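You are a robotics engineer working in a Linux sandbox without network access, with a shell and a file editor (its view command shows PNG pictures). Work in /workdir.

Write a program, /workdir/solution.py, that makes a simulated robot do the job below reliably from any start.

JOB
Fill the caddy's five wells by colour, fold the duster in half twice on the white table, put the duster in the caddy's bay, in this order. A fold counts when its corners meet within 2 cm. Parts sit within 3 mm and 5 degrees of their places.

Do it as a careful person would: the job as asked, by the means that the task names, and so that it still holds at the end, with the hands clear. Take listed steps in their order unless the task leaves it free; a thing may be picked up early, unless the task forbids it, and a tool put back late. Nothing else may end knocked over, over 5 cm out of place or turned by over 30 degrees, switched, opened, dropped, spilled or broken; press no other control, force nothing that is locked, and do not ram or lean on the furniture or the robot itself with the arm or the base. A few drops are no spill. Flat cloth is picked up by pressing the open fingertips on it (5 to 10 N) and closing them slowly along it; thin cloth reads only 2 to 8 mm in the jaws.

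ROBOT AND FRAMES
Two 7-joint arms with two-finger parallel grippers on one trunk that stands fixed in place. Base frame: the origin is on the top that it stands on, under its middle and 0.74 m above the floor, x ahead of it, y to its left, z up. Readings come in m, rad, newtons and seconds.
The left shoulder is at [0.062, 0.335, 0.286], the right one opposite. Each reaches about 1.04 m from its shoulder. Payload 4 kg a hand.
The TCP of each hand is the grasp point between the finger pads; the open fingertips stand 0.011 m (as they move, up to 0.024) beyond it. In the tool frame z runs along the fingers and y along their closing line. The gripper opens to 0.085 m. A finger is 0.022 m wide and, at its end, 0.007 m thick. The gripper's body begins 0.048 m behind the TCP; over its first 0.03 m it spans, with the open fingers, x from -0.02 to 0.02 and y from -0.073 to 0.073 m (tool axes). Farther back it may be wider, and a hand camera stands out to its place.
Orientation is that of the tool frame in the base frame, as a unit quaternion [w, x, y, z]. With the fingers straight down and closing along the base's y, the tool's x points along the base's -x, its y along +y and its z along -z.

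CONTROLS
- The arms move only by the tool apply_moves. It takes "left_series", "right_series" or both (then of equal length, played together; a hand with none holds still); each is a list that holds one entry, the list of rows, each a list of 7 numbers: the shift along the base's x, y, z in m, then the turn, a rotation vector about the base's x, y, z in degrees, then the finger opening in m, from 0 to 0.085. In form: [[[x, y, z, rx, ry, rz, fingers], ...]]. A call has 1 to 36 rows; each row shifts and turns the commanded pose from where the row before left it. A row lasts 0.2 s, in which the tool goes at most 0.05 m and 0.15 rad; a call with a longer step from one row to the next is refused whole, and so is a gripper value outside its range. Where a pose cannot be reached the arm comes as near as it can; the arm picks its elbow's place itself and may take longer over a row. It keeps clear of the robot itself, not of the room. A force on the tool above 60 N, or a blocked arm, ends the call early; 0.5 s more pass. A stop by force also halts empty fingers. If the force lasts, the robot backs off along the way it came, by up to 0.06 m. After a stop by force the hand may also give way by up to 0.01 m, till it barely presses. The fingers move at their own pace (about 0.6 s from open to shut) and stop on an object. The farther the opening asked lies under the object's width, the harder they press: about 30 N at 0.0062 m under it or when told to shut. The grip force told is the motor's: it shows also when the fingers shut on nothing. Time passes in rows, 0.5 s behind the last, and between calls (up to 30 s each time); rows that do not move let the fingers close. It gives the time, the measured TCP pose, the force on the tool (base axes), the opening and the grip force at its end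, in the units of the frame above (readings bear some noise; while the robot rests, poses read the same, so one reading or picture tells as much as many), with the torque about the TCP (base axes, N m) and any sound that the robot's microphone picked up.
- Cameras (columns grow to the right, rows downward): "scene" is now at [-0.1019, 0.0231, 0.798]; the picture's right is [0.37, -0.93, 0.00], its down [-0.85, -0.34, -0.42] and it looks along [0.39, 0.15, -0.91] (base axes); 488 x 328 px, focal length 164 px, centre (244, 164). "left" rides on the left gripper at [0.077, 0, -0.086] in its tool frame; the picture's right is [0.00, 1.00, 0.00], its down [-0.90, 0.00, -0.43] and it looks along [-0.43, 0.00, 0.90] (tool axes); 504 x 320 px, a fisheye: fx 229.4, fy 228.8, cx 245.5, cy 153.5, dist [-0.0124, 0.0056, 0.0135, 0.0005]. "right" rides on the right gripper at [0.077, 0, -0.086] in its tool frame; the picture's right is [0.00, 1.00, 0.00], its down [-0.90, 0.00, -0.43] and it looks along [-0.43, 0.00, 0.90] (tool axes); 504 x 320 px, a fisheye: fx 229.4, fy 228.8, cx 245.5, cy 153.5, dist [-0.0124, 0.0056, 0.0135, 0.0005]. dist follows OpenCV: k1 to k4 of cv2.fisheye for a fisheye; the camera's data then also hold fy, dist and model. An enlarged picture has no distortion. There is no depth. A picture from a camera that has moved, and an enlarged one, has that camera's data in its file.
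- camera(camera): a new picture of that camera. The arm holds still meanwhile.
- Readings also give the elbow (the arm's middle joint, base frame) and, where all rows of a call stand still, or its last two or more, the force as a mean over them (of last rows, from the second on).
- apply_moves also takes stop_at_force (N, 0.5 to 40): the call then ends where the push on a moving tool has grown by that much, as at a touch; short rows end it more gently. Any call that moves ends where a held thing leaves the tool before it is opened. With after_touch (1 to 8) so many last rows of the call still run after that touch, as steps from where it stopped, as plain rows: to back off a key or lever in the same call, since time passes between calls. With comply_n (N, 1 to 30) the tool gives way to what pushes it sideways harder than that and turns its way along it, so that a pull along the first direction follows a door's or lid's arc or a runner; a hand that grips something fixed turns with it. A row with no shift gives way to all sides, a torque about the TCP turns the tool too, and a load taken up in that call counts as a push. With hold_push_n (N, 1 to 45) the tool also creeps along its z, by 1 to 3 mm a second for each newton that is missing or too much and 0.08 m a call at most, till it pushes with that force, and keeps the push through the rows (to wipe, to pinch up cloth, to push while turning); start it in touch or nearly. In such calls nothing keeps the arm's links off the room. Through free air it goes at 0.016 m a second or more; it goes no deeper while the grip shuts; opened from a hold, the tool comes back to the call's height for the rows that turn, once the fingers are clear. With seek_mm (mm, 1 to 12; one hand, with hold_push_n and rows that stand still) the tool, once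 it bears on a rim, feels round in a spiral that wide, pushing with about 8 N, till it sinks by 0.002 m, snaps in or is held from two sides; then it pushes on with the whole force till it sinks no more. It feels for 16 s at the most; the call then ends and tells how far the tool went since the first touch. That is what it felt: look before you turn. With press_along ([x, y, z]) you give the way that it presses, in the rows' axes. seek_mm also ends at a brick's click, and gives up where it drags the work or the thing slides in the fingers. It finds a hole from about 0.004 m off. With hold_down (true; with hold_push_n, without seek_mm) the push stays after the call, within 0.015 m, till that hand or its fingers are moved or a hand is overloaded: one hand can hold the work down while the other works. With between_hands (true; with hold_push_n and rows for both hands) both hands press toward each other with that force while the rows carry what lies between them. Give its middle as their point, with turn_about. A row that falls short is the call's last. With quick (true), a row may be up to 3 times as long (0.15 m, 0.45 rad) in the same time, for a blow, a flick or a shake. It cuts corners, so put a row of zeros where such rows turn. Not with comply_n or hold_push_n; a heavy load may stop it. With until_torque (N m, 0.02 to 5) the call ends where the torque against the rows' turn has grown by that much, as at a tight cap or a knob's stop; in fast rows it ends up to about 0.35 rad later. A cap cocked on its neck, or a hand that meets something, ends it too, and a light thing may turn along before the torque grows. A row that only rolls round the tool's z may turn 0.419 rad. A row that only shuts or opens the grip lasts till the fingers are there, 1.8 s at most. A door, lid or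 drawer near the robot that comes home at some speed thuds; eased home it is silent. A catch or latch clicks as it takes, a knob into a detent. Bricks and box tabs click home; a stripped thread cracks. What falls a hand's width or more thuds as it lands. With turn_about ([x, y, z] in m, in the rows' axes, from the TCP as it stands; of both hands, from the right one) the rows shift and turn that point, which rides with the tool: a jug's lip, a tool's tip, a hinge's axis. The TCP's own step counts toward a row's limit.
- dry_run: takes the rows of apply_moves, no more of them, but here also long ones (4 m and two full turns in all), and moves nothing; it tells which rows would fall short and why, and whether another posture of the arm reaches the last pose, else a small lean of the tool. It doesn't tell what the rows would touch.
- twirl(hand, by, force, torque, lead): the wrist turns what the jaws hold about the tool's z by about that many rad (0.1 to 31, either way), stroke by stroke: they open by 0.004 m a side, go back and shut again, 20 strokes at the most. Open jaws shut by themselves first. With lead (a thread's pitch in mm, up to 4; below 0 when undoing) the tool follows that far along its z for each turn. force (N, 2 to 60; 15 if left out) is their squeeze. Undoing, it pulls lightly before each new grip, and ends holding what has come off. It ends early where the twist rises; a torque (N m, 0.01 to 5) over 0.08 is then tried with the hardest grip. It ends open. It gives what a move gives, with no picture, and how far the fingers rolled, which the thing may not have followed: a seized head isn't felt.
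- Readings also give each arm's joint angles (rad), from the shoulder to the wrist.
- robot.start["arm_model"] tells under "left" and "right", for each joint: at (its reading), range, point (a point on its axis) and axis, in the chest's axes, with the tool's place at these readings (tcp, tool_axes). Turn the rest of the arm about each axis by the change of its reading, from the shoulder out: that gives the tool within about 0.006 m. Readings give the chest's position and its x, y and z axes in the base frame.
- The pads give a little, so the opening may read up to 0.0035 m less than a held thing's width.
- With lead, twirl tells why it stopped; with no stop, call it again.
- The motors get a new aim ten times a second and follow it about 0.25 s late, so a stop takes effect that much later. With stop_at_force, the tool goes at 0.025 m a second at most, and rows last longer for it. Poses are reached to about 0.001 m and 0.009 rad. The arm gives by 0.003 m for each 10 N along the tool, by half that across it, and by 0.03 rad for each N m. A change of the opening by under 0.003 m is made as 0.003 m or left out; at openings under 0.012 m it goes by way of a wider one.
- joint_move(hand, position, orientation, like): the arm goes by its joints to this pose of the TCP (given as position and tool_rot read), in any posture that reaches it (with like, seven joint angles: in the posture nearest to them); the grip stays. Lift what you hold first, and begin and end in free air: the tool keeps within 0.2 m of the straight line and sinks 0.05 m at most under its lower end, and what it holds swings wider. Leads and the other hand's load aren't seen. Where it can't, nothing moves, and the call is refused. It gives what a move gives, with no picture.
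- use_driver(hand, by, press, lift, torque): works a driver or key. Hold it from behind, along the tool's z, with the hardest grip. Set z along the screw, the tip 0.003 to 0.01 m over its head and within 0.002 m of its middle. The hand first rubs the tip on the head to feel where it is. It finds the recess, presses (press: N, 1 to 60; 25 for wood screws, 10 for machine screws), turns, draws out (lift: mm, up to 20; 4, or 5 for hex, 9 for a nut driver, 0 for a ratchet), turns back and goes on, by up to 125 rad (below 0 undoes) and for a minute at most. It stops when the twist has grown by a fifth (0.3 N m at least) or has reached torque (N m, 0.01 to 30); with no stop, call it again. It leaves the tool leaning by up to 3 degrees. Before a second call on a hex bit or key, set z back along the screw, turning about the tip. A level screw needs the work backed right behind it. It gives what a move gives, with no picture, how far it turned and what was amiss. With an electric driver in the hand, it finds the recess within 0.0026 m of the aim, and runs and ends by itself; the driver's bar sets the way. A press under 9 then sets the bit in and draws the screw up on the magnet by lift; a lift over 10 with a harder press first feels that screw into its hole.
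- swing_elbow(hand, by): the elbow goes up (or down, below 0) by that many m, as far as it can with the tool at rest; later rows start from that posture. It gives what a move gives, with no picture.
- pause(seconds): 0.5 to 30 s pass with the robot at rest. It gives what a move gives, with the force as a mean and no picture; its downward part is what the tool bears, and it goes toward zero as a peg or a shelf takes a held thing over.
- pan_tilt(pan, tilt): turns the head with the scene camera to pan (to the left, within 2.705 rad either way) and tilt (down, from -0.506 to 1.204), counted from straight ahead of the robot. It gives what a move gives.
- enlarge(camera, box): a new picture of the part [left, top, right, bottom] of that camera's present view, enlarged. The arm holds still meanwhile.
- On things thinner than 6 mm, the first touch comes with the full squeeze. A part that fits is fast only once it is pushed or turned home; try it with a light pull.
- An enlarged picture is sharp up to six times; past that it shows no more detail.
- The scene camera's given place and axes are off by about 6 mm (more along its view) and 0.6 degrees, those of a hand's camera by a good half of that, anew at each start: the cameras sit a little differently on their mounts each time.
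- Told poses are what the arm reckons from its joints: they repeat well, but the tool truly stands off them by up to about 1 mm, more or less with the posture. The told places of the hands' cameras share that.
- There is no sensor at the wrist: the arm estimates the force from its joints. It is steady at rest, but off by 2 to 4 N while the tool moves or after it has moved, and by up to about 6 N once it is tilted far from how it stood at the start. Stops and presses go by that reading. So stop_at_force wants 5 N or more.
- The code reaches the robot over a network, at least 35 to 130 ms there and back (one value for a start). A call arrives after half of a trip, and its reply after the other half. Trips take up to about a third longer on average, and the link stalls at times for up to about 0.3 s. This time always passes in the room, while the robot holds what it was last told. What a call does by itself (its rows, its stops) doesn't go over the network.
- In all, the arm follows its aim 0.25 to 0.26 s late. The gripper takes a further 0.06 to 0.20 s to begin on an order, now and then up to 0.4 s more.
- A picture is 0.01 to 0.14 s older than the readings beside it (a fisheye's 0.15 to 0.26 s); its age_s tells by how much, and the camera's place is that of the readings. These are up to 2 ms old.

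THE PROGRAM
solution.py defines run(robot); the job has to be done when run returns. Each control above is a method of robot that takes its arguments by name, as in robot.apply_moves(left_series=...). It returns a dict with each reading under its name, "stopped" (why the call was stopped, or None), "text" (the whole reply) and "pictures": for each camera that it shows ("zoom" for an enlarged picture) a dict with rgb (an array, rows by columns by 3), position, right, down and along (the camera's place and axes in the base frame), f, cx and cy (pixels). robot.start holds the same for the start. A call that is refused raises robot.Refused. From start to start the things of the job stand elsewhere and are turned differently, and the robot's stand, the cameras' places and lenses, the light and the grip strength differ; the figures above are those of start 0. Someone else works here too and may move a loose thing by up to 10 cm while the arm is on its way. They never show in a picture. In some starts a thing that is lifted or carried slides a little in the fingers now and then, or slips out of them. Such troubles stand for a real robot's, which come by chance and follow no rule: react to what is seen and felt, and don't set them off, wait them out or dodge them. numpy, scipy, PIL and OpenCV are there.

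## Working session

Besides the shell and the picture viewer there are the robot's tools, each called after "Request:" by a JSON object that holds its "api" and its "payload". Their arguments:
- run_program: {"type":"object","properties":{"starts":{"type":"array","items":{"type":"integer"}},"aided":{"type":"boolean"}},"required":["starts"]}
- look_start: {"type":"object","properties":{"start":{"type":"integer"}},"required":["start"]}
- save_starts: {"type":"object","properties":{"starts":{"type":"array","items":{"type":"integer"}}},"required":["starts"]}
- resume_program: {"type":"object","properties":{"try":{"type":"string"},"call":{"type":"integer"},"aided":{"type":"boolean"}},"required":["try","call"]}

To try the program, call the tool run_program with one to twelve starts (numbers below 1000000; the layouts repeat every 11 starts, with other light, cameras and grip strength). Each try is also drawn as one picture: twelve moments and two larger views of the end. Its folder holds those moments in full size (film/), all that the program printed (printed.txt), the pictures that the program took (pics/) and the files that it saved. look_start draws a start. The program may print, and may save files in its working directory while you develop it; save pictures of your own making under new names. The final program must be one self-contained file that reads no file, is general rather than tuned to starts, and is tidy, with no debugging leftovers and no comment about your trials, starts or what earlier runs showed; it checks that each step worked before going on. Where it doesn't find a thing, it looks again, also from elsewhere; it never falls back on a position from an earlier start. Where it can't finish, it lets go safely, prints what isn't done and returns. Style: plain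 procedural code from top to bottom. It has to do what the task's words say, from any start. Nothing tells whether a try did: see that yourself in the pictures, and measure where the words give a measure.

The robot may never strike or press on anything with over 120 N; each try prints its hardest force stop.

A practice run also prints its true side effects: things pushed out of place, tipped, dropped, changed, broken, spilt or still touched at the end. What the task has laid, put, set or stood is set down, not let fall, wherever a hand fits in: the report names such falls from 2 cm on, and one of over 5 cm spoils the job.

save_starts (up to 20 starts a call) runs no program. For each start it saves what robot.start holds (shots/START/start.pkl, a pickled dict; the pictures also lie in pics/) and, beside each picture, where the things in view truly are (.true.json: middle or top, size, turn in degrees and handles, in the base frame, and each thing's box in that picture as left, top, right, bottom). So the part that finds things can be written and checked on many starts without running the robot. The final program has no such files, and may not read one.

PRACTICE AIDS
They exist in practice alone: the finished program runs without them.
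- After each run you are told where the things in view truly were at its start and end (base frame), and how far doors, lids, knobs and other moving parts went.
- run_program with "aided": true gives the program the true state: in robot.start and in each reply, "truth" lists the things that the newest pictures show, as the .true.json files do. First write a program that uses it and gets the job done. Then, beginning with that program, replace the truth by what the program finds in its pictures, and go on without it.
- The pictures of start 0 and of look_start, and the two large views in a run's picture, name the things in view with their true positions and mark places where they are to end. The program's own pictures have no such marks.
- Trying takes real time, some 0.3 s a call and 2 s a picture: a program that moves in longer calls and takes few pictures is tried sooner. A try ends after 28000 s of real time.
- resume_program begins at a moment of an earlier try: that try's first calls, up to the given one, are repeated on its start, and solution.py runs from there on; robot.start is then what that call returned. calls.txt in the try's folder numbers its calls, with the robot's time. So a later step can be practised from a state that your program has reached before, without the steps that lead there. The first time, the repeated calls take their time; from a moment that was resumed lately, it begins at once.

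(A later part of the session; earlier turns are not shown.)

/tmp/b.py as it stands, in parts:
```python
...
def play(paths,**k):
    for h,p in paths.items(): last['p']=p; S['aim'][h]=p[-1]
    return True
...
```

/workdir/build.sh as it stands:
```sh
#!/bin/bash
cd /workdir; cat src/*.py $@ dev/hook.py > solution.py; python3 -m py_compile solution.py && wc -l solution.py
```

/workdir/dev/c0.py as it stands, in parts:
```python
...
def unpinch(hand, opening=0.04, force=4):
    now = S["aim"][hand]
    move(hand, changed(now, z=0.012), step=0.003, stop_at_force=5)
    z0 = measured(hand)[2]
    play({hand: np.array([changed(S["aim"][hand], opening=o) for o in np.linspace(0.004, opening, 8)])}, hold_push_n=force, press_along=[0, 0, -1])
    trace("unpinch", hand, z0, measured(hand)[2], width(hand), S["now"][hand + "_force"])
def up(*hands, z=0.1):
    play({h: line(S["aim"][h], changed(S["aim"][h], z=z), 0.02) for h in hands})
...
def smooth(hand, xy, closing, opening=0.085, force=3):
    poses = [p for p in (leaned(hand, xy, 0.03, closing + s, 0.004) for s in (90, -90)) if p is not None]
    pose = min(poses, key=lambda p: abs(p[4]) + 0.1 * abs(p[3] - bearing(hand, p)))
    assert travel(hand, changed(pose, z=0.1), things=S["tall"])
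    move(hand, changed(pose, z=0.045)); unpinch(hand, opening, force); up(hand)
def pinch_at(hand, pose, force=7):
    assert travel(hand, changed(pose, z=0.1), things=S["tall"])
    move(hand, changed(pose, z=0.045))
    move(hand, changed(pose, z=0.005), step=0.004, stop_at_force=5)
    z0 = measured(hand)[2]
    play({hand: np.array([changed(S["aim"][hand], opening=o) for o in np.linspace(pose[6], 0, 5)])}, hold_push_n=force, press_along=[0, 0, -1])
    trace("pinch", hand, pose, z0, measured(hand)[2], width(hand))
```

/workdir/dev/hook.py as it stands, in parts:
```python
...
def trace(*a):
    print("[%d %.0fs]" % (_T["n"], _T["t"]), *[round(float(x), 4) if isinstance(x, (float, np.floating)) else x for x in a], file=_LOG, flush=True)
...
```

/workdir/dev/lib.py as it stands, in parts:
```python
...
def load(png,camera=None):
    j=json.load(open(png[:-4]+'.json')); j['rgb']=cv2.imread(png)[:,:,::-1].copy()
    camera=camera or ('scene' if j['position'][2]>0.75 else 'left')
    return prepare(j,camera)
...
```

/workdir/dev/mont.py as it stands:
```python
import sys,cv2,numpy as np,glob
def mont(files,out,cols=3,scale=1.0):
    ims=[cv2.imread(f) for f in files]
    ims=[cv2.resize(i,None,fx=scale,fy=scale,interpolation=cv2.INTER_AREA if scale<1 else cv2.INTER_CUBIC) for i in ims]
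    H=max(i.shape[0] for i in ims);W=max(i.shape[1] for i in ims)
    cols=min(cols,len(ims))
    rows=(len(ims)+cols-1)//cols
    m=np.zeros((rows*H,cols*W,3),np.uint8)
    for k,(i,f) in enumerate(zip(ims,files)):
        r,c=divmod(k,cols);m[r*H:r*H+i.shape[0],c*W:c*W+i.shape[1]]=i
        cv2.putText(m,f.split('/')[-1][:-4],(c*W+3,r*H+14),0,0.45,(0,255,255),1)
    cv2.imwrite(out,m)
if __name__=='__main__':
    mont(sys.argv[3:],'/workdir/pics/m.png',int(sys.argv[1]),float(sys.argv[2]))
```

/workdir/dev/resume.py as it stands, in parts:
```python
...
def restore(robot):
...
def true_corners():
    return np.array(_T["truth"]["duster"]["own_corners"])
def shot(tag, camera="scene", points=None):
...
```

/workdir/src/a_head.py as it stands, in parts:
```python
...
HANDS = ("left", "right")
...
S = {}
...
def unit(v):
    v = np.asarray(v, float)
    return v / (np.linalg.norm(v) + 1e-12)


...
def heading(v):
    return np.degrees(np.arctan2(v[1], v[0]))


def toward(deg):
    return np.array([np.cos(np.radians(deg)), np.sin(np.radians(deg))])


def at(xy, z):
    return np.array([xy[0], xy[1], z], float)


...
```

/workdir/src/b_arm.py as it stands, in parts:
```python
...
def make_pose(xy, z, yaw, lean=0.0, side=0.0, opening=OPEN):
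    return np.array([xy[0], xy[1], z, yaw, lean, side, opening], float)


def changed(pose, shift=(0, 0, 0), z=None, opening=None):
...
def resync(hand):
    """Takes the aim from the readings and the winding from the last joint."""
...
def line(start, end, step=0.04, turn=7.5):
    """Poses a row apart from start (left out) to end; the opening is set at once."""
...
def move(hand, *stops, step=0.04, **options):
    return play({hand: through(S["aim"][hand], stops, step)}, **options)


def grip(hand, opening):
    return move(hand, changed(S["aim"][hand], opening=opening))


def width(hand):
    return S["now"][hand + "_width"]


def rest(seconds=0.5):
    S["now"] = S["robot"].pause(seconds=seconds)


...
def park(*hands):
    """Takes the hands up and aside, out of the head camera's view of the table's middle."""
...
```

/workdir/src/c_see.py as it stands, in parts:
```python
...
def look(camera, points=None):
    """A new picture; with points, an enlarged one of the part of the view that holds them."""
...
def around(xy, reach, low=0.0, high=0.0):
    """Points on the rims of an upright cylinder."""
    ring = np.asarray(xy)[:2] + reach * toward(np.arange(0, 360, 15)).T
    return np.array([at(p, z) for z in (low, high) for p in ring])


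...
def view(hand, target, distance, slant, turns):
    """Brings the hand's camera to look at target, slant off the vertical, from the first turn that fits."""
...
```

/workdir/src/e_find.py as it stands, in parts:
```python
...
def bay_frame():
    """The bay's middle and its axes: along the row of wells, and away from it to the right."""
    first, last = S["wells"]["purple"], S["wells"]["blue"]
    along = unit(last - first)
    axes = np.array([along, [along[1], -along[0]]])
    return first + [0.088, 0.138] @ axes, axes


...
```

Request:
{"api": "resume_program", "payload": {"try": "016_start4", "call": 252, "aided": true}}

```text
start 4: the program ran to its end; ended at 451 s after 31 calls; force stops 0; side effects: none; picture: runs/018_start4/film.png
truly, at the start (base frame, m): glue stick middle [0.225, -0.04, 0.046], turned -166.0 degrees; oil bottle middle [0.364, 0.069, 0.044], turned -101.0 degrees; nozzle tube middle [0.066, -0.2, 0.031], turned 100.0 degrees; paste bottle middle [0.392, -0.232, 0.035], turned -137.0 degrees; grease pot middle [0.186, 0.043, 0.025], turned 23.0 degrees; duster middle [0.295, 0.25, 0.021], its own corners [[0.33, 0.265, 0.001], [0.254, 0.355, 0.001], [0.351, 0.279, 0.001], [0.233, 0.133, 0.001]], 24% lying open; white table top [0.14, 0.25, 0.0], turned -90.0 degrees; caddy's bay top [0.323, 0.575, 0.004], turned -90.0 degrees; care caddy middle [0.29, 0.575, 0.011], turned 90.0 degrees
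truly, at the end (base frame, m): glue stick middle [0.189, 0.484, 0.05], turned -10.0 degrees; oil bottle middle [0.189, 0.527, 0.048], turned -32.0 degrees; nozzle tube middle [0.189, 0.569, 0.035], turned 159.0 degrees; paste bottle middle [0.188, 0.609, 0.039], turned -48.0 degrees; grease pot middle [0.188, 0.655, 0.029], turned 134.0 degrees; duster middle [0.3, -0.001, 0.001], its own corners [[0.463, 0.15, 0.002], [0.157, 0.157, 0.001], [0.136, -0.151, 0.001], [0.443, -0.15, 0.01]], 99% lying open; white table top [0.14, 0.25, 0.0], turned -90.0 degrees; caddy's bay top [0.325, 0.573, 0.004], turned -90.0 degrees; care caddy middle [0.293, 0.573, 0.011], turned 90.0 degrees
```

```bash
cd /workdir; cat runs/018_start4/log.txt runs/018_start4/printed.txt; python3 dev/mont.py 3 0.9 runs/018_start4/s0*.png
```

```text
[255 388s] restored /workdir/runs/016_start4/end.pkl
[259 393s] shot 1 a [[0.463, 0.15, 0.002], [0.157, 0.157, 0.001], [0.138, -0.15, 0.001], [0.429, -0.14, 0.021]] 0.98 0.021
[263 398s] shot 2 b [[0.463, 0.15, 0.002], [0.157, 0.157, 0.001], [0.138, -0.15, 0.001], [0.429, -0.14, 0.021]] 0.98 0.021
[265 418s] shot 3 wait [[0.463, 0.15, 0.002], [0.157, 0.157, 0.001], [0.138, -0.15, 0.001], [0.429, -0.14, 0.021]] 0.98 0.021
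[270 428s] unpinch right 0.0266 0.0236 0.042 [0.0, 1.7, 5.7]
[275 434s] shot 4 c [[0.463, 0.15, 0.002], [0.157, 0.157, 0.001], [0.136, -0.151, 0.001], [0.443, -0.153, 0.009]] 0.99 0.012
[285 450s] shot 5 d [[0.463, 0.15, 0.002], [0.157, 0.157, 0.001], [0.136, -0.151, 0.001], [0.443, -0.15, 0.01]] 0.99 0.011
[286 451s] END wall 38.5248 cpu 0.672
```

View /workdir/pics/m.png

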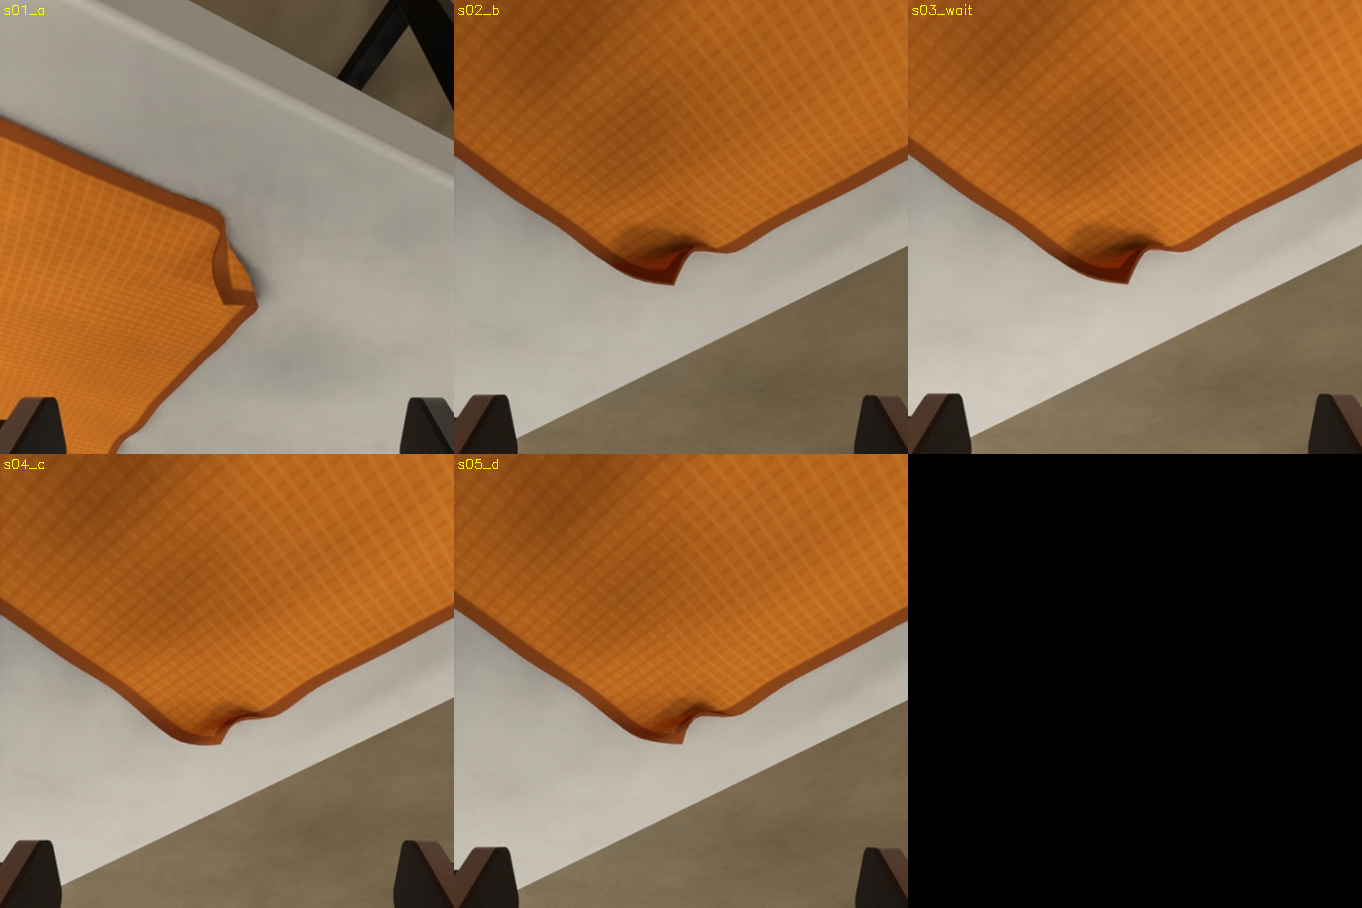

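```bash
cd /workdir && cat >> dev/c0.py <<'EOF'
def hang_and_lay(way, end, length=0.155, step=0.015, drag=0.03, tag=""):
    base = {h: S["aim"][h].copy() for h in S["holding"]}; mid = np.mean([p[:2] for p in base.values()], axis=0)
    def to(s, z): return {h: changed(p, end + way * s - mid, z=z) for h, p in base.items()}
    def go(*stops):
        now = {h: S["aim"][h] for h in base}; paths = {h: [] for h in base}
        for stop in stops:
            n = max(len(line(now[h], stop[h], step)) for h in base)
            for h in base: paths[h].append(np.linspace(now[h], stop[h], n + 1)[1:])
            now = stop
        return play({h: np.concatenate(p) for h, p in paths.items()})
    top = length + 0.017
    go({h: changed(p, z=top + 0.03) for h, p in base.items()}); rest(); shot("up" + tag); trace([(S["now"][h + "_force"], width(h)) for h in base])
    go(to(-0.2, top + 0.025), to(-0.19, top + 0.005), to(-0.13, top - 0.025), to(-0.07, top - 0.07), to(-drag, 0.05), to(0, 0.032)); rest(); shot("down" + tag)
    play({h: np.array([changed(S["aim"][h], opening=0.025)] * 2) for h in base}); up(*base); park(*HANDS); shot("flat" + tag); rest()
EOF
cat > dev/c1.py <<'EOF'
def experiment():
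    smooth("right", np.array([0.446, -0.155]) + 0.03 * toward(135), 135, 0.04, 8); park("right"); shot("ironed")
    c = true_corners()[:, :2]
    a, b = (c[0] + c[1]) / 2, (c[2] + c[3] + [0.003, -0.005]) / 2; e = unit(a - b)
    pinch_at("left", make_pose(a - 0.02 * e, 0.03, heading(e) - 180, opening=0.04))
    pinch_at("right", make_pose(b + 0.02 * e, 0.03, heading(e), opening=0.04))
    S["holding"] = HANDS
    hang_and_lay(np.array([e[1], -e[0]]), np.array([0.41, 0]))
    c = true_corners()[:, :2]
    m = c.mean(0); e = unit(c[0] + c[1] - c[2] - c[3]); n = np.array([e[1], -e[0]])
    pinch_at("left", make_pose(m + 0.13 * n, 0.03, heading(n), 12, opening=0.04))
    pinch_at("right", make_pose(m + 0.022 * n, 0.03, heading(n) + 180, 12, opening=0.04))
    hang_and_lay(e, m + 0.076 * n + 0.1 * e, tag="2")
EOF
./build.sh dev/resume.py dev/c0.py dev/c1.py
```

```text
1501 solution.py
```

Request:
{"api": "resume_program", "payload": {"try": "016_start4", "call": 252, "aided": true}}

```text
start 4: the program ran to its end; ended at 524 s after 57 calls; force stops 0; side effects: none; picture: runs/019_start4/film.png
truly, at the start (base frame, m): glue stick middle [0.225, -0.04, 0.046], turned -166.0 degrees; oil bottle middle [0.364, 0.069, 0.044], turned -101.0 degrees; nozzle tube middle [0.066, -0.2, 0.031], turned 100.0 degrees; paste bottle middle [0.392, -0.232, 0.035], turned -137.0 degrees; grease pot middle [0.186, 0.043, 0.025], turned 23.0 degrees; duster middle [0.295, 0.25, 0.021], its own corners [[0.33, 0.265, 0.001], [0.254, 0.355, 0.001], [0.351, 0.279, 0.001], [0.233, 0.133, 0.001]], 24% lying open; white table top [0.14, 0.25, 0.0], turned -90.0 degrees; caddy's bay top [0.323, 0.575, 0.004], turned -90.0 degrees; care caddy middle [0.29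, 0.575, 0.011], turned 90.0 degrees
truly, at the end (base frame, m): glue stick middle [0.189, 0.484, 0.05], turned -10.0 degrees; oil bottle middle [0.189, 0.527, 0.048], turned -32.0 degrees; nozzle tube middle [0.189, 0.569, 0.035], turned 159.0 degrees; paste bottle middle [0.188, 0.609, 0.039], turned -48.0 degrees; grease pot middle [0.188, 0.655, 0.029], turned 134.0 degrees; duster middle [0.349, 0.048, 0.005], its own corners [[0.28, -0.027, 0.002], [0.278, -0.015, 0.001], [0.269, -0.03, 0.001], [0.288, -0.016, 0.004]], 26% lying open; white table top [0.14, 0.25, 0.0], turned -90.0 degrees; caddy's bay top [0.325, 0.573, 0.004], turned -90.0 degrees; care caddy middle [0.293, 0.573, 0.011], turned 90.0 degrees
```

```bash
cd /workdir; cat runs/019_start4/log.txt runs/019_start4/printed.txt; python3 dev/mont.py 3 0.9 runs/019_start4/s0[2-7]*.png
```

```text
[255 388s] restored /workdir/runs/016_start4/end.pkl
[260 399s] unpinch right 0.0269 0.0233 0.0412 [0.6, 0.0, 6.3]
[264 406s] shot 1 ironed [[0.463, 0.15, 0.002], [0.157, 0.157, 0.001], [0.137, -0.152, 0.001], [0.439, -0.148, 0.01]] 0.99 0.011
[269 422s] pinch left [  0.3087   0.1335   0.03   -93.8327   0.       0.       0.04  ] 0.024 0.0257 0.0028
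[274 438s] pinch right [ 0.2908 -0.1325  0.03   86.1673  0.      0.      0.04  ] 0.0241 0.0256 0.0028
[277 442s] shot 2 up [[0.32, 0.157, 0.036], [0.302, 0.155, 0.038], [0.284, -0.158, 0.032], [0.303, -0.141, 0.041]] 0.09 0.191
[277 442s] [([-1.2, -0.3, -0.4], 0.0028), ([-0.4, 0.5, -2.6], 0.0028)]
[280 449s] shot 3 down [[0.284, 0.17, 0.001], [0.281, 0.164, 0.004], [0.259, -0.151, 0.001], [0.275, -0.134, 0.001]] 0.5 0.022
[287 464s] shot 4 flat [[0.284, 0.17, 0.001], [0.281, 0.164, 0.004], [0.259, -0.151, 0.001], [0.275, -0.134, 0.001]] 0.51 0.015
[293 480s] pinch left [ 0.4046  0.0057  0.03   -2.867  12.      0.      0.04  ] 0.0262 0.0276 0.0036
[298 492s] pinch right [  0.2967   0.0111   0.03   177.133   12.       0.       0.04  ] 0.026 0.0273 0.0068
[301 497s] shot 5 up2 [[0.277, 0.013, 0.027], [0.278, 0.019, 0.036], [0.271, -0.005, 0.033], [0.284, 0.01, 0.041]] 0.07 0.189
[301 497s] [([-0.2, 0.2, -0.4], 0.0032), ([-0.3, 1.4, -0.9], 0.0048)]
[304 504s] shot 6 down2 [[0.28, -0.027, 0.002], [0.278, -0.015, 0.001], [0.269, -0.03, 0.001], [0.288, -0.016, 0.004]] 0.25 0.024
[311 523s] shot 7 flat2 [[0.28, -0.027, 0.002], [0.278, -0.015, 0.001], [0.269, -0.03, 0.001], [0.288, -0.016, 0.004]] 0.26 0.027
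[312 524s] END wall 211.1233 cpu 0.8076
```

View /workdir/pics/m.png

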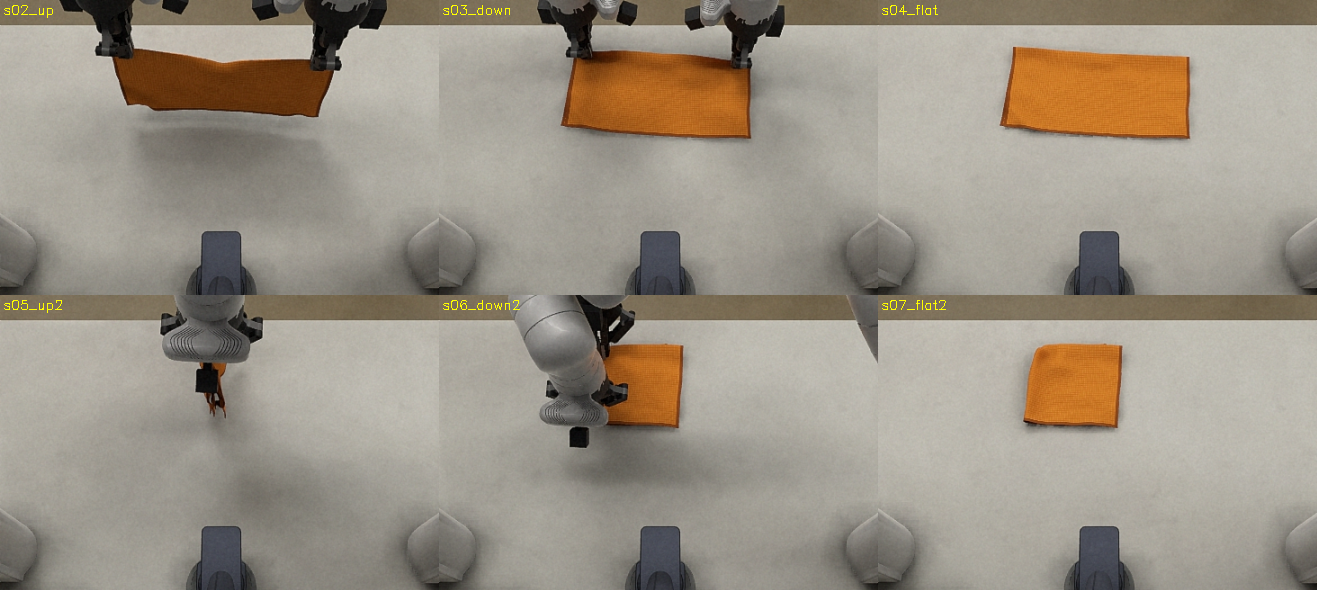

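```bash
cd /workdir && tail -1 runs/019_start4/calls.txt; cat > dev/c1.py <<'EOF'
def experiment():
    c = true_corners()[:, :2]; e = toward(87.1); n = toward(-2.9)
    m = c[[0, 2]].mean(0) + 0.077 * n + 0.152 * e
    shot("start")
    pinch_at("left", make_pose(m - 0.026 * e, 0.03, heading(n), 0, opening=0.04))
    p = S["aim"]["left"]
    move("left", changed(p, -0.03 * e, z=0.09), changed(p, -0.06 * e, z=0.2), step=0.015); rest(); shot("up"); trace(width("left"))
    bay, axes = bay_frame(); way = axes[0]; trace(bay, axes)
    def to(s, z, side=-25): return make_pose(bay + way * s, z, heading(way) - 90, 0, side, 0)
    move("left", to(-0.22, 0.2, 0), step=0.025); rest(); shot("before", "scene", around(bay, 0.3))
    move("left", to(-0.13, 0.15), to(-0.06, 0.09), to(0.02, 0.05), to(0.06, 0.036), step=0.012); rest(); shot("down", "scene", around(bay, 0.2))
    move("left", changed(S["aim"]["left"], opening=0.025), changed(S["aim"]["left"], opening=0.025)); up("left", z=0.12)
    view("left", at(bay, 0), 0.3, 20, (0, 40, -40)); shot("bay", "left", around(bay, 0.15)); look("scene"); rest(); trace(true_corners())
EOF
echo 019_start4/end.pkl > dev/states.txt; ./build.sh dev/resume.py dev/c0.py dev/c1.py
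```

```text
309 524.0 s pause
1501 solution.py
```

Request:
{"api": "resume_program", "payload": {"try": "019_start4", "call": 309, "aided": true}}

```text
start 4: the program ran to its end; ended at 559 s after 23 calls; force stops 0; side effects: none; picture: runs/020_start4/film.png
truly, at the start (base frame, m): glue stick middle [0.225, -0.04, 0.046], turned -166.0 degrees; oil bottle middle [0.364, 0.069, 0.044], turned -101.0 degrees; nozzle tube middle [0.066, -0.2, 0.031], turned 100.0 degrees; paste bottle middle [0.392, -0.232, 0.035], turned -137.0 degrees; grease pot middle [0.186, 0.043, 0.025], turned 23.0 degrees; duster middle [0.295, 0.25, 0.021], its own corners [[0.33, 0.265, 0.001], [0.254, 0.355, 0.001], [0.351, 0.279, 0.001], [0.233, 0.133, 0.001]], 24% lying open; white table top [0.14, 0.25, 0.0], turned -90.0 degrees; caddy's bay top [0.323, 0.575, 0.004], turned -90.0 degrees; care caddy middle [0.29, 0.575, 0.011], turned 90.0 degrees
truly, at the end (base frame, m): glue stick middle [0.189, 0.484, 0.05], turned -10.0 degrees; oil bottle middle [0.189, 0.527, 0.048], turned -32.0 degrees; nozzle tube middle [0.189, 0.569, 0.035], turned 159.0 degrees; paste bottle middle [0.188, 0.609, 0.039], turned -48.0 degrees; grease pot middle [0.188, 0.655, 0.029], turned 134.0 degrees; duster middle [0.332, 0.554, 0.012], its own corners [[0.289, 0.446, 0.043], [0.275, 0.455, 0.028], [0.254, 0.505, 0.005], [0.304, 0.493, 0.012]], 29% lying open; white table top [0.14, 0.25, 0.0], turned -90.0 degrees; caddy's bay top [0.325, 0.573, 0.004], turned -90.0 degrees; care caddy middle [0.293, 0.573, 0.011], turned 90.0 degrees
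```

```bash
cd /workdir; cat runs/020_start4/log.txt runs/020_start4/printed.txt; python3 dev/mont.py 3 0.9 runs/020_start4/s0*.png
```

```text
[312 524s] restored /workdir/runs/019_start4/end.pkl
[313 524s] shot 1 start [[0.28, -0.027, 0.002], [0.278, -0.015, 0.001], [0.269, -0.03, 0.001], [0.288, -0.016, 0.004]] 0.26 0.027
[318 534s] pinch left [ 0.3578  0.0934  0.03   -2.9     0.      0.      0.04  ] 0.0261 0.0286 0.0028
[321 539s] shot 2 up [[0.311, 0.009, 0.001], [0.31, 0.045, 0.001], [0.29, 0.026, 0.054], [0.344, 0.028, 0.04]] 0.1 0.189
[321 539s] 0.0024
[321 539s] [0.3262 0.5743] [[ 0.0015  1.    ]
 [ 1.     -0.0015]]
[324 543s] shot 3 before [[0.279, 0.336, 0.001], [0.281, 0.372, 0.001], [0.26, 0.342, 0.054], [0.313, 0.351, 0.041]] 0.1 0.189
[327 551s] shot 4 down [[0.289, 0.445, 0.041], [0.274, 0.455, 0.028], [0.255, 0.508, 0.006], [0.305, 0.494, 0.014]] 0.29 0.041
[333 558s] shot 5 bay [[0.289, 0.446, 0.043], [0.275, 0.455, 0.028], [0.254, 0.505, 0.005], [0.304, 0.493, 0.012]] 0.29 0.043
[335 559s] [[0.289 0.446 0.043]
 [0.275 0.455 0.028]
 [0.254 0.505 0.005]
 [0.304 0.493 0.012]]
[335 559s] END wall 276.7556 cpu 0.6765
```

View /workdir/pics/m.png

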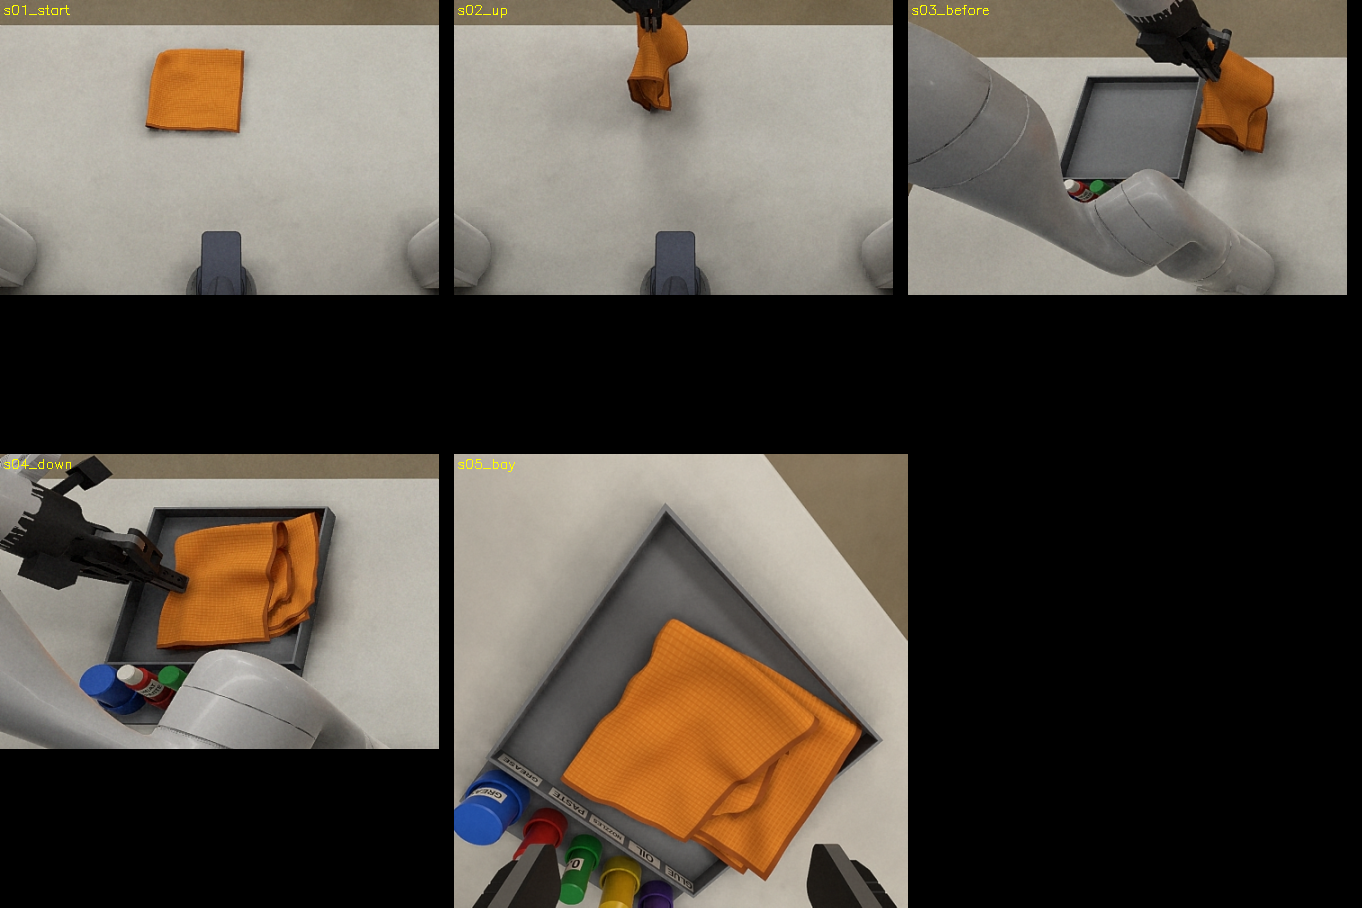

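```bash
cd /workdir && cat > dev/c1.py <<'EOF'
def experiment():
    c = true_corners()[:, :2]; e = toward(87.1); n = toward(-2.9)
    m = c[[0, 2]].mean(0) + 0.077 * n + 0.152 * e
    view("left", at(m, 0), 0.2, 55, (90, 110, 70)); shot("start", "left", around(m, 0.1))
    pinch_at("left", make_pose(m - 0.008 * e, 0.03, heading(n), 0, opening=0.045))
    shot("pinched", "left", around(m, 0.06))
    p = S["aim"]["left"]
    move("left", changed(p, -0.03 * e, z=0.09), changed(p, -0.06 * e, z=0.2), step=0.015); rest(); shot("up"); trace(width("left"))
    bay, axes = bay_frame(); way = axes[0]; trace(bay, axes)
    def to(s, z, side=-25): return make_pose(bay + way * s, z, heading(way) - 90, 0, side, 0)
    move("left", to(-0.22, 0.2, 0), step=0.025); rest()
    move("left", to(-0.13, 0.15), to(-0.06, 0.09), to(0.02, 0.05), to(0.07, 0.036), step=0.012); rest(); shot("down", "scene", around(bay, 0.2))
    move("left", changed(S["aim"]["left"], opening=0.025), changed(S["aim"]["left"], opening=0.025)); up("left", z=0.12)
    view("left", at(bay, 0), 0.3, 20, (0, 40, -40)); shot("bay", "left", around(bay, 0.15)); look("scene"); rest(); trace(true_corners())
EOF
./build.sh dev/resume.py dev/c0.py dev/c1.py
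```

```text
1502 solution.py
```

Request:
{"api": "resume_program", "payload": {"try": "019_start4", "call": 309, "aided": true}}

```text
start 4: the program ran to its end; ended at 562 s after 26 calls; force stops 0; side effects: none; picture: runs/021_start4/film.png
truly, at the start (base frame, m): glue stick middle [0.225, -0.04, 0.046], turned -166.0 degrees; oil bottle middle [0.364, 0.069, 0.044], turned -101.0 degrees; nozzle tube middle [0.066, -0.2, 0.031], turned 100.0 degrees; paste bottle middle [0.392, -0.232, 0.035], turned -137.0 degrees; grease pot middle [0.186, 0.043, 0.025], turned 23.0 degrees; duster middle [0.295, 0.25, 0.021], its own corners [[0.33, 0.265, 0.001], [0.254, 0.355, 0.001], [0.351, 0.279, 0.001], [0.233, 0.133, 0.001]], 24% lying open; white table top [0.14, 0.25, 0.0], turned -90.0 degrees; caddy's bay top [0.323, 0.575, 0.004], turned -90.0 degrees; care caddy middle [0.29, 0.575, 0.011], turned 90.0 degrees
truly, at the end (base frame, m): glue stick middle [0.189, 0.484, 0.05], turned -10.0 degrees; oil bottle middle [0.189, 0.527, 0.048], turned -32.0 degrees; nozzle tube middle [0.189, 0.569, 0.035], turned 159.0 degrees; paste bottle middle [0.188, 0.609, 0.039], turned -48.0 degrees; grease pot middle [0.188, 0.655, 0.029], turned 134.0 degrees; duster middle [0.321, 0.58, 0.009], its own corners [[0.257, 0.496, 0.008], [0.254, 0.497, 0.005], [0.256, 0.501, 0.023], [0.266, 0.509, 0.013]], 25% lying open; white table top [0.14, 0.25, 0.0], turned -90.0 degrees; caddy's bay top [0.325, 0.573, 0.004], turned -90.0 degrees; care caddy middle [0.293, 0.573, 0.011], turned 90.0 degrees
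```

```bash
cd /workdir; cat runs/021_start4/log.txt runs/021_start4/printed.txt; python3 dev/mont.py 3 0.8 runs/021_start4/s0*.png
```

```text
[312 524s] restored /workdir/runs/019_start4/end.pkl
[316 529s] shot 1 start [[0.28, -0.027, 0.002], [0.278, -0.015, 0.001], [0.269, -0.03, 0.001], [0.288, -0.016, 0.004]] 0.26 0.027
[321 537s] pinch left [ 0.3587  0.1114  0.03   -2.9     0.      0.      0.045 ] 0.0254 0.0291 0.0072
[322 537s] shot 2 pinched [[0.285, -0.02, 0.002], [0.282, -0.008, 0.001], [0.277, -0.018, 0.001], [0.294, -0.007, 0.004]] 0.23 0.027
[325 541s] shot 3 up [[0.303, 0.051, 0.021], [0.305, 0.056, 0.024], [0.3, 0.028, 0.033], [0.308, 0.049, 0.039]] 0.08 0.193
[325 541s] 0.0044
[325 541s] [0.3262 0.5743] [[ 0.0015  1.    ]
 [ 1.     -0.0015]]
[330 553s] shot 4 down [[0.257, 0.495, 0.008], [0.254, 0.496, 0.005], [0.257, 0.501, 0.023], [0.266, 0.508, 0.014]] 0.24 0.034
[336 561s] shot 5 bay [[0.257, 0.496, 0.008], [0.254, 0.497, 0.005], [0.256, 0.501, 0.023], [0.266, 0.509, 0.013]] 0.25 0.031
[338 562s] [[0.257 0.496 0.008]
 [0.254 0.497 0.005]
 [0.256 0.501 0.023]
 [0.266 0.509 0.013]]
[338 562s] END wall 73.3974 cpu 0.557
```

View /workdir/pics/m.png

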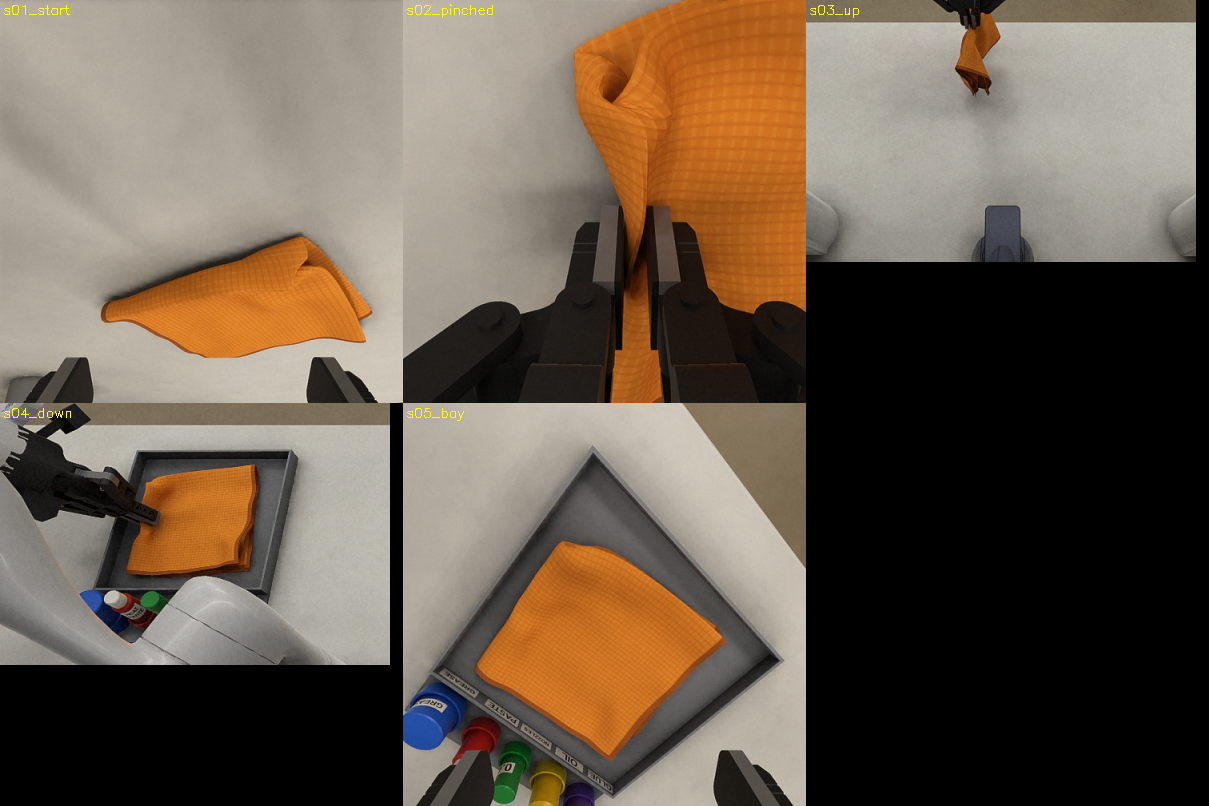

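```bash
cd /workdir && sed -n '281,287p' runs/019_start4/calls.txt; cat >> dev/resume.py <<'EOF'
def adopt(robot, f):
    import pickle
    d = pickle.load(open("/workdir/runs/" + f + "/end.pkl", "rb"))
    S.clear(); S.update(d); S["robot"] = robot; S["now"] = robot.start
    rest()
    for h in HANDS:
        S["aim"][h] = make_pose((0, 0), 0, 0, opening=S["now"][h + "_width"] if S["now"][h + "_width"] > 0.012 and S["now"][h + "_grip_force"] < 5 else 0.0); resync(h)
def run(robot):
    names = open("/workdir/dev/states.txt").read().split()
    if names[0] == "adopt": adopt(robot, names[1])
    else: restore(robot)
    try:
        experiment()
    except Stuck as trouble:
        print("Not done:", trouble)
EOF
cat > dev/c1.py <<'EOF'
def experiment():
    look("scene"); c = true_corners()[:, :2]
    e = unit(c[1] - c[2]); n = np.array([e[1], -e[0]]); m = (c[1] + c[2]) / 2
    tests = [(0.09, 0.022, 7, 0.04), (0.03, 0.022, 12, 0.04), (-0.03, 0.022, 22, 0.04), (-0.09, 0.008, 7, 0.04), (0.06, 0.008, 12, 0.04), (-0.06, 0.022, 7, 0.07),
             (0.09, 0.075, 7, 0.04), (0.02, 0.075, 20, 0.04), (-0.07, 0.075, 10, 0.08), (0.08, 0.142, 7, 0.04), (0.0, 0.15, 7, 0.04), (-0.08, 0.142, 15, 0.04)]
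    for s, inset, force, opening in tests:
        pinch_at("right", make_pose(m + s * e + inset * n, 0.03, heading(n), 0, opening=opening), force)
        move("right", changed(S["aim"]["right"], (0, 0, 0.012))); rest(1.0)
        trace("RESULT", s, inset, force, opening, width("right"))
        unpinch("right", opening, 5); up("right", z=0.06)
    park("right"); shot("end")
EOF
echo adopt 019_start4 > dev/states.txt; ./build.sh dev/resume.py dev/c0.py dev/c1.py
```

```text
281 458.2 s joint_move
282 460.6 s apply_moves
283 464.4 s joint_move
284 464.4 s enlarge
285 465.5 s pause
286 465.6 s dry_run
287 470.2 s apply_moves
1514 solution.py
```

Request:
{"api": "resume_program", "payload": {"try": "019_start4", "call": 285, "aided": true}}

```text
start 4: the program ran to its end; ended at 678 s after 125 calls; force stops 0; side effects: none; picture: runs/022_start4/film.png
truly, at the start (base frame, m): glue stick middle [0.225, -0.04, 0.046], turned -166.0 degrees; oil bottle middle [0.364, 0.069, 0.044], turned -101.0 degrees; nozzle tube middle [0.066, -0.2, 0.031], turned 100.0 degrees; paste bottle middle [0.392, -0.232, 0.035], turned -137.0 degrees; grease pot middle [0.186, 0.043, 0.025], turned 23.0 degrees; duster middle [0.295, 0.25, 0.021], its own corners [[0.33, 0.265, 0.001], [0.254, 0.355, 0.001], [0.351, 0.279, 0.001], [0.233, 0.133, 0.001]], 24% lying open; white table top [0.14, 0.25, 0.0], turned -90.0 degrees; caddy's bay top [0.323, 0.575, 0.004], turned -90.0 degrees; care caddy middle [0.29, 0.575, 0.011], turned 90.0 degrees
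truly, at the end (base frame, m): glue stick middle [0.189, 0.484, 0.05], turned -10.0 degrees; oil bottle middle [0.189, 0.527, 0.048], turned -32.0 degrees; nozzle tube middle [0.189, 0.569, 0.035], turned 159.0 degrees; paste bottle middle [0.188, 0.609, 0.039], turned -48.0 degrees; grease pot middle [0.188, 0.655, 0.029], turned 134.0 degrees; duster middle [0.335, -0.011, 0.006], its own corners [[0.291, 0.144, 0.001], [0.311, 0.14, 0.005], [0.227, -0.103, 0.001], [0.255, -0.124, 0.001]], 44% lying open; white table top [0.14, 0.25, 0.0], turned -90.0 degrees; caddy's bay top [0.325, 0.573, 0.004], turned -90.0 degrees; care caddy middle [0.293, 0.573, 0.011], turned 90.0 degrees
```

```bash
cd /workdir; grep -v "pinch " runs/022_start4/log.txt; cat runs/022_start4/printed.txt
```

```text
[9 480s] RESULT 0.09 0.022 7 0.04 0.0024
[19 493s] RESULT 0.03 0.022 12 0.04 0.0028
[29 506s] RESULT -0.03 0.022 22 0.04 0.0024
[39 526s] RESULT -0.09 0.008 7 0.04 0.0028
[49 546s] RESULT 0.06 0.008 12 0.04 0.0028
[59 568s] RESULT -0.06 0.022 7 0.07 0.0032
[69 588s] RESULT 0.09 0.075 7 0.04 0.0024
[79 603s] RESULT 0.02 0.075 20 0.04 0.0048
[89 620s] RESULT -0.07 0.075 10 0.08 0.01
[99 637s] RESULT 0.08 0.142 7 0.04 0.0024
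[109 655s] RESULT 0.0 0.15 7 0.04 0.0032
[119 669s] RESULT -0.08 0.142 15 0.04 0.002
[125 678s] shot 1 end [[0.291, 0.144, 0.001], [0.311, 0.14, 0.005], [0.227, -0.103, 0.001], [0.255, -0.124, 0.001]] 0.44 0.029
[125 678s] END wall 455.6209 cpu 0.7729
```

```bash
cd /workdir && cat > dev/c1.py <<'EOF'
def experiment():
    look("scene"); c = true_corners()[:, :2]
    e = unit(c[1] - c[2]); n = np.array([e[1], -e[0]]); m = (c[1] + c[2]) / 2
    grip("left", 0.0); rest(); trace("empty", width("left"))
    pinch_at("left", make_pose(m + 0.143 * n, 0.03, heading(n), 12, opening=0.05)); rest(); trace(width("left"))
    shot("a", "scene", around(m + 0.08 * n, 0.18))
    move("left", changed(S["aim"]["left"], (0, 0, 0.012))); rest()
    shot("b", "scene", around(m + 0.08 * n, 0.18))
    c = true_corners()[:, :2]; m2 = (c[1] + c[2]) / 2; trace(m, m2)
    pinch_at("right", make_pose(m2 + 0.022 * n, 0.03, heading(n) + 180, 12, opening=0.05)); rest(); trace(width("right"))
    shot("c", "right", around(m + 0.08 * n, 0.1))
    S["holding"] = HANDS
    S["aim"]["left"][2] += 0.0
    hang_and_lay(e, m + 0.076 * n + 0.1 * e, tag="2", length=0.15)
EOF
./build.sh dev/resume.py dev/c0.py dev/c1.py
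```

```text
1517 solution.py
```

Request:
{"api": "resume_program", "payload": {"try": "019_start4", "call": 285, "aided": true}}

```text
start 4: the program ran to its end; ended at 533 s after 35 calls; force stops 0; side effects: none; picture: runs/023_start4/film.png
truly, at the start (base frame, m): glue stick middle [0.225, -0.04, 0.046], turned -166.0 degrees; oil bottle middle [0.364, 0.069, 0.044], turned -101.0 degrees; nozzle tube middle [0.066, -0.2, 0.031], turned 100.0 degrees; paste bottle middle [0.392, -0.232, 0.035], turned -137.0 degrees; grease pot middle [0.186, 0.043, 0.025], turned 23.0 degrees; duster middle [0.295, 0.25, 0.021], its own corners [[0.33, 0.265, 0.001], [0.254, 0.355, 0.001], [0.351, 0.279, 0.001], [0.233, 0.133, 0.001]], 24% lying open; white table top [0.14, 0.25, 0.0], turned -90.0 degrees; caddy's bay top [0.323, 0.575, 0.004], turned -90.0 degrees; care caddy middle [0.29, 0.575, 0.011], turned 90.0 degrees
truly, at the end (base frame, m): glue stick middle [0.189, 0.484, 0.05], turned -10.0 degrees; oil bottle middle [0.189, 0.527, 0.048], turned -32.0 degrees; nozzle tube middle [0.189, 0.569, 0.035], turned 159.0 degrees; paste bottle middle [0.188, 0.609, 0.039], turned -48.0 degrees; grease pot middle [0.188, 0.655, 0.029], turned 134.0 degrees; duster middle [0.326, 0.044, 0.005], its own corners [[0.248, -0.033, 0.001], [0.247, -0.01, 0.001], [0.239, -0.016, 0.015], [0.257, -0.024, 0.012]], 26% lying open; white table top [0.14, 0.25, 0.0], turned -90.0 degrees; caddy's bay top [0.325, 0.573, 0.004], turned -90.0 degrees; care caddy middle [0.293, 0.573, 0.011], turned 90.0 degrees
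```

```bash
cd /workdir; cat runs/023_start4/log.txt runs/023_start4/printed.txt; python3 dev/mont.py 3 0.9 runs/023_start4/s0*.png
```

```text
[4 469s] empty 0.0
[9 479s] pinch left [ 0.4127 -0.0035  0.03   -3.9951 12.      0.      0.05  ] 0.0245 0.0269 0.0036
[10 480s] 0.0036
[11 480s] shot 1 a [[0.3, 0.166, 0.001], [0.299, 0.16, 0.003], [0.275, -0.15, 0.001], [0.288, -0.132, 0.001]] 0.49 0.019
[14 482s] shot 2 b [[0.3, 0.166, 0.001], [0.299, 0.16, 0.003], [0.275, -0.15, 0.001], [0.288, -0.132, 0.001]] 0.48 0.025
[14 482s] [0.27   0.0065] [0.287 0.005]
[19 500s] pinch right [  0.3089   0.0035   0.03   176.0049  12.       0.       0.05  ] 0.0247 0.0277 0.0072
[20 500s] 0.0072
[21 500s] shot 3 c [[0.278, 0.144, 0.001], [0.278, 0.132, 0.004], [0.252, -0.119, 0.002], [0.275, -0.114, 0.001]] 0.43 0.03
[24 505s] shot 4 up2 [[0.268, 0.008, 0.023], [0.272, 0.014, 0.04], [0.255, -0.013, 0.042], [0.28, 0.0, 0.035]] 0.07 0.193
[24 505s] [([-0.4, 0.2, -0.2], 0.0036), ([-0.2, 0.2, -1.5], 0.004)]
[27 513s] shot 5 down2 [[0.248, -0.033, 0.002], [0.247, -0.011, 0.001], [0.239, -0.016, 0.016], [0.258, -0.025, 0.012]] 0.23 0.032
[34 531s] shot 6 flat2 [[0.248, -0.033, 0.001], [0.247, -0.01, 0.001], [0.239, -0.016, 0.015], [0.257, -0.024, 0.012]] 0.26 0.026
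[35 532s] END wall 202.9833 cpu 0.7708
```

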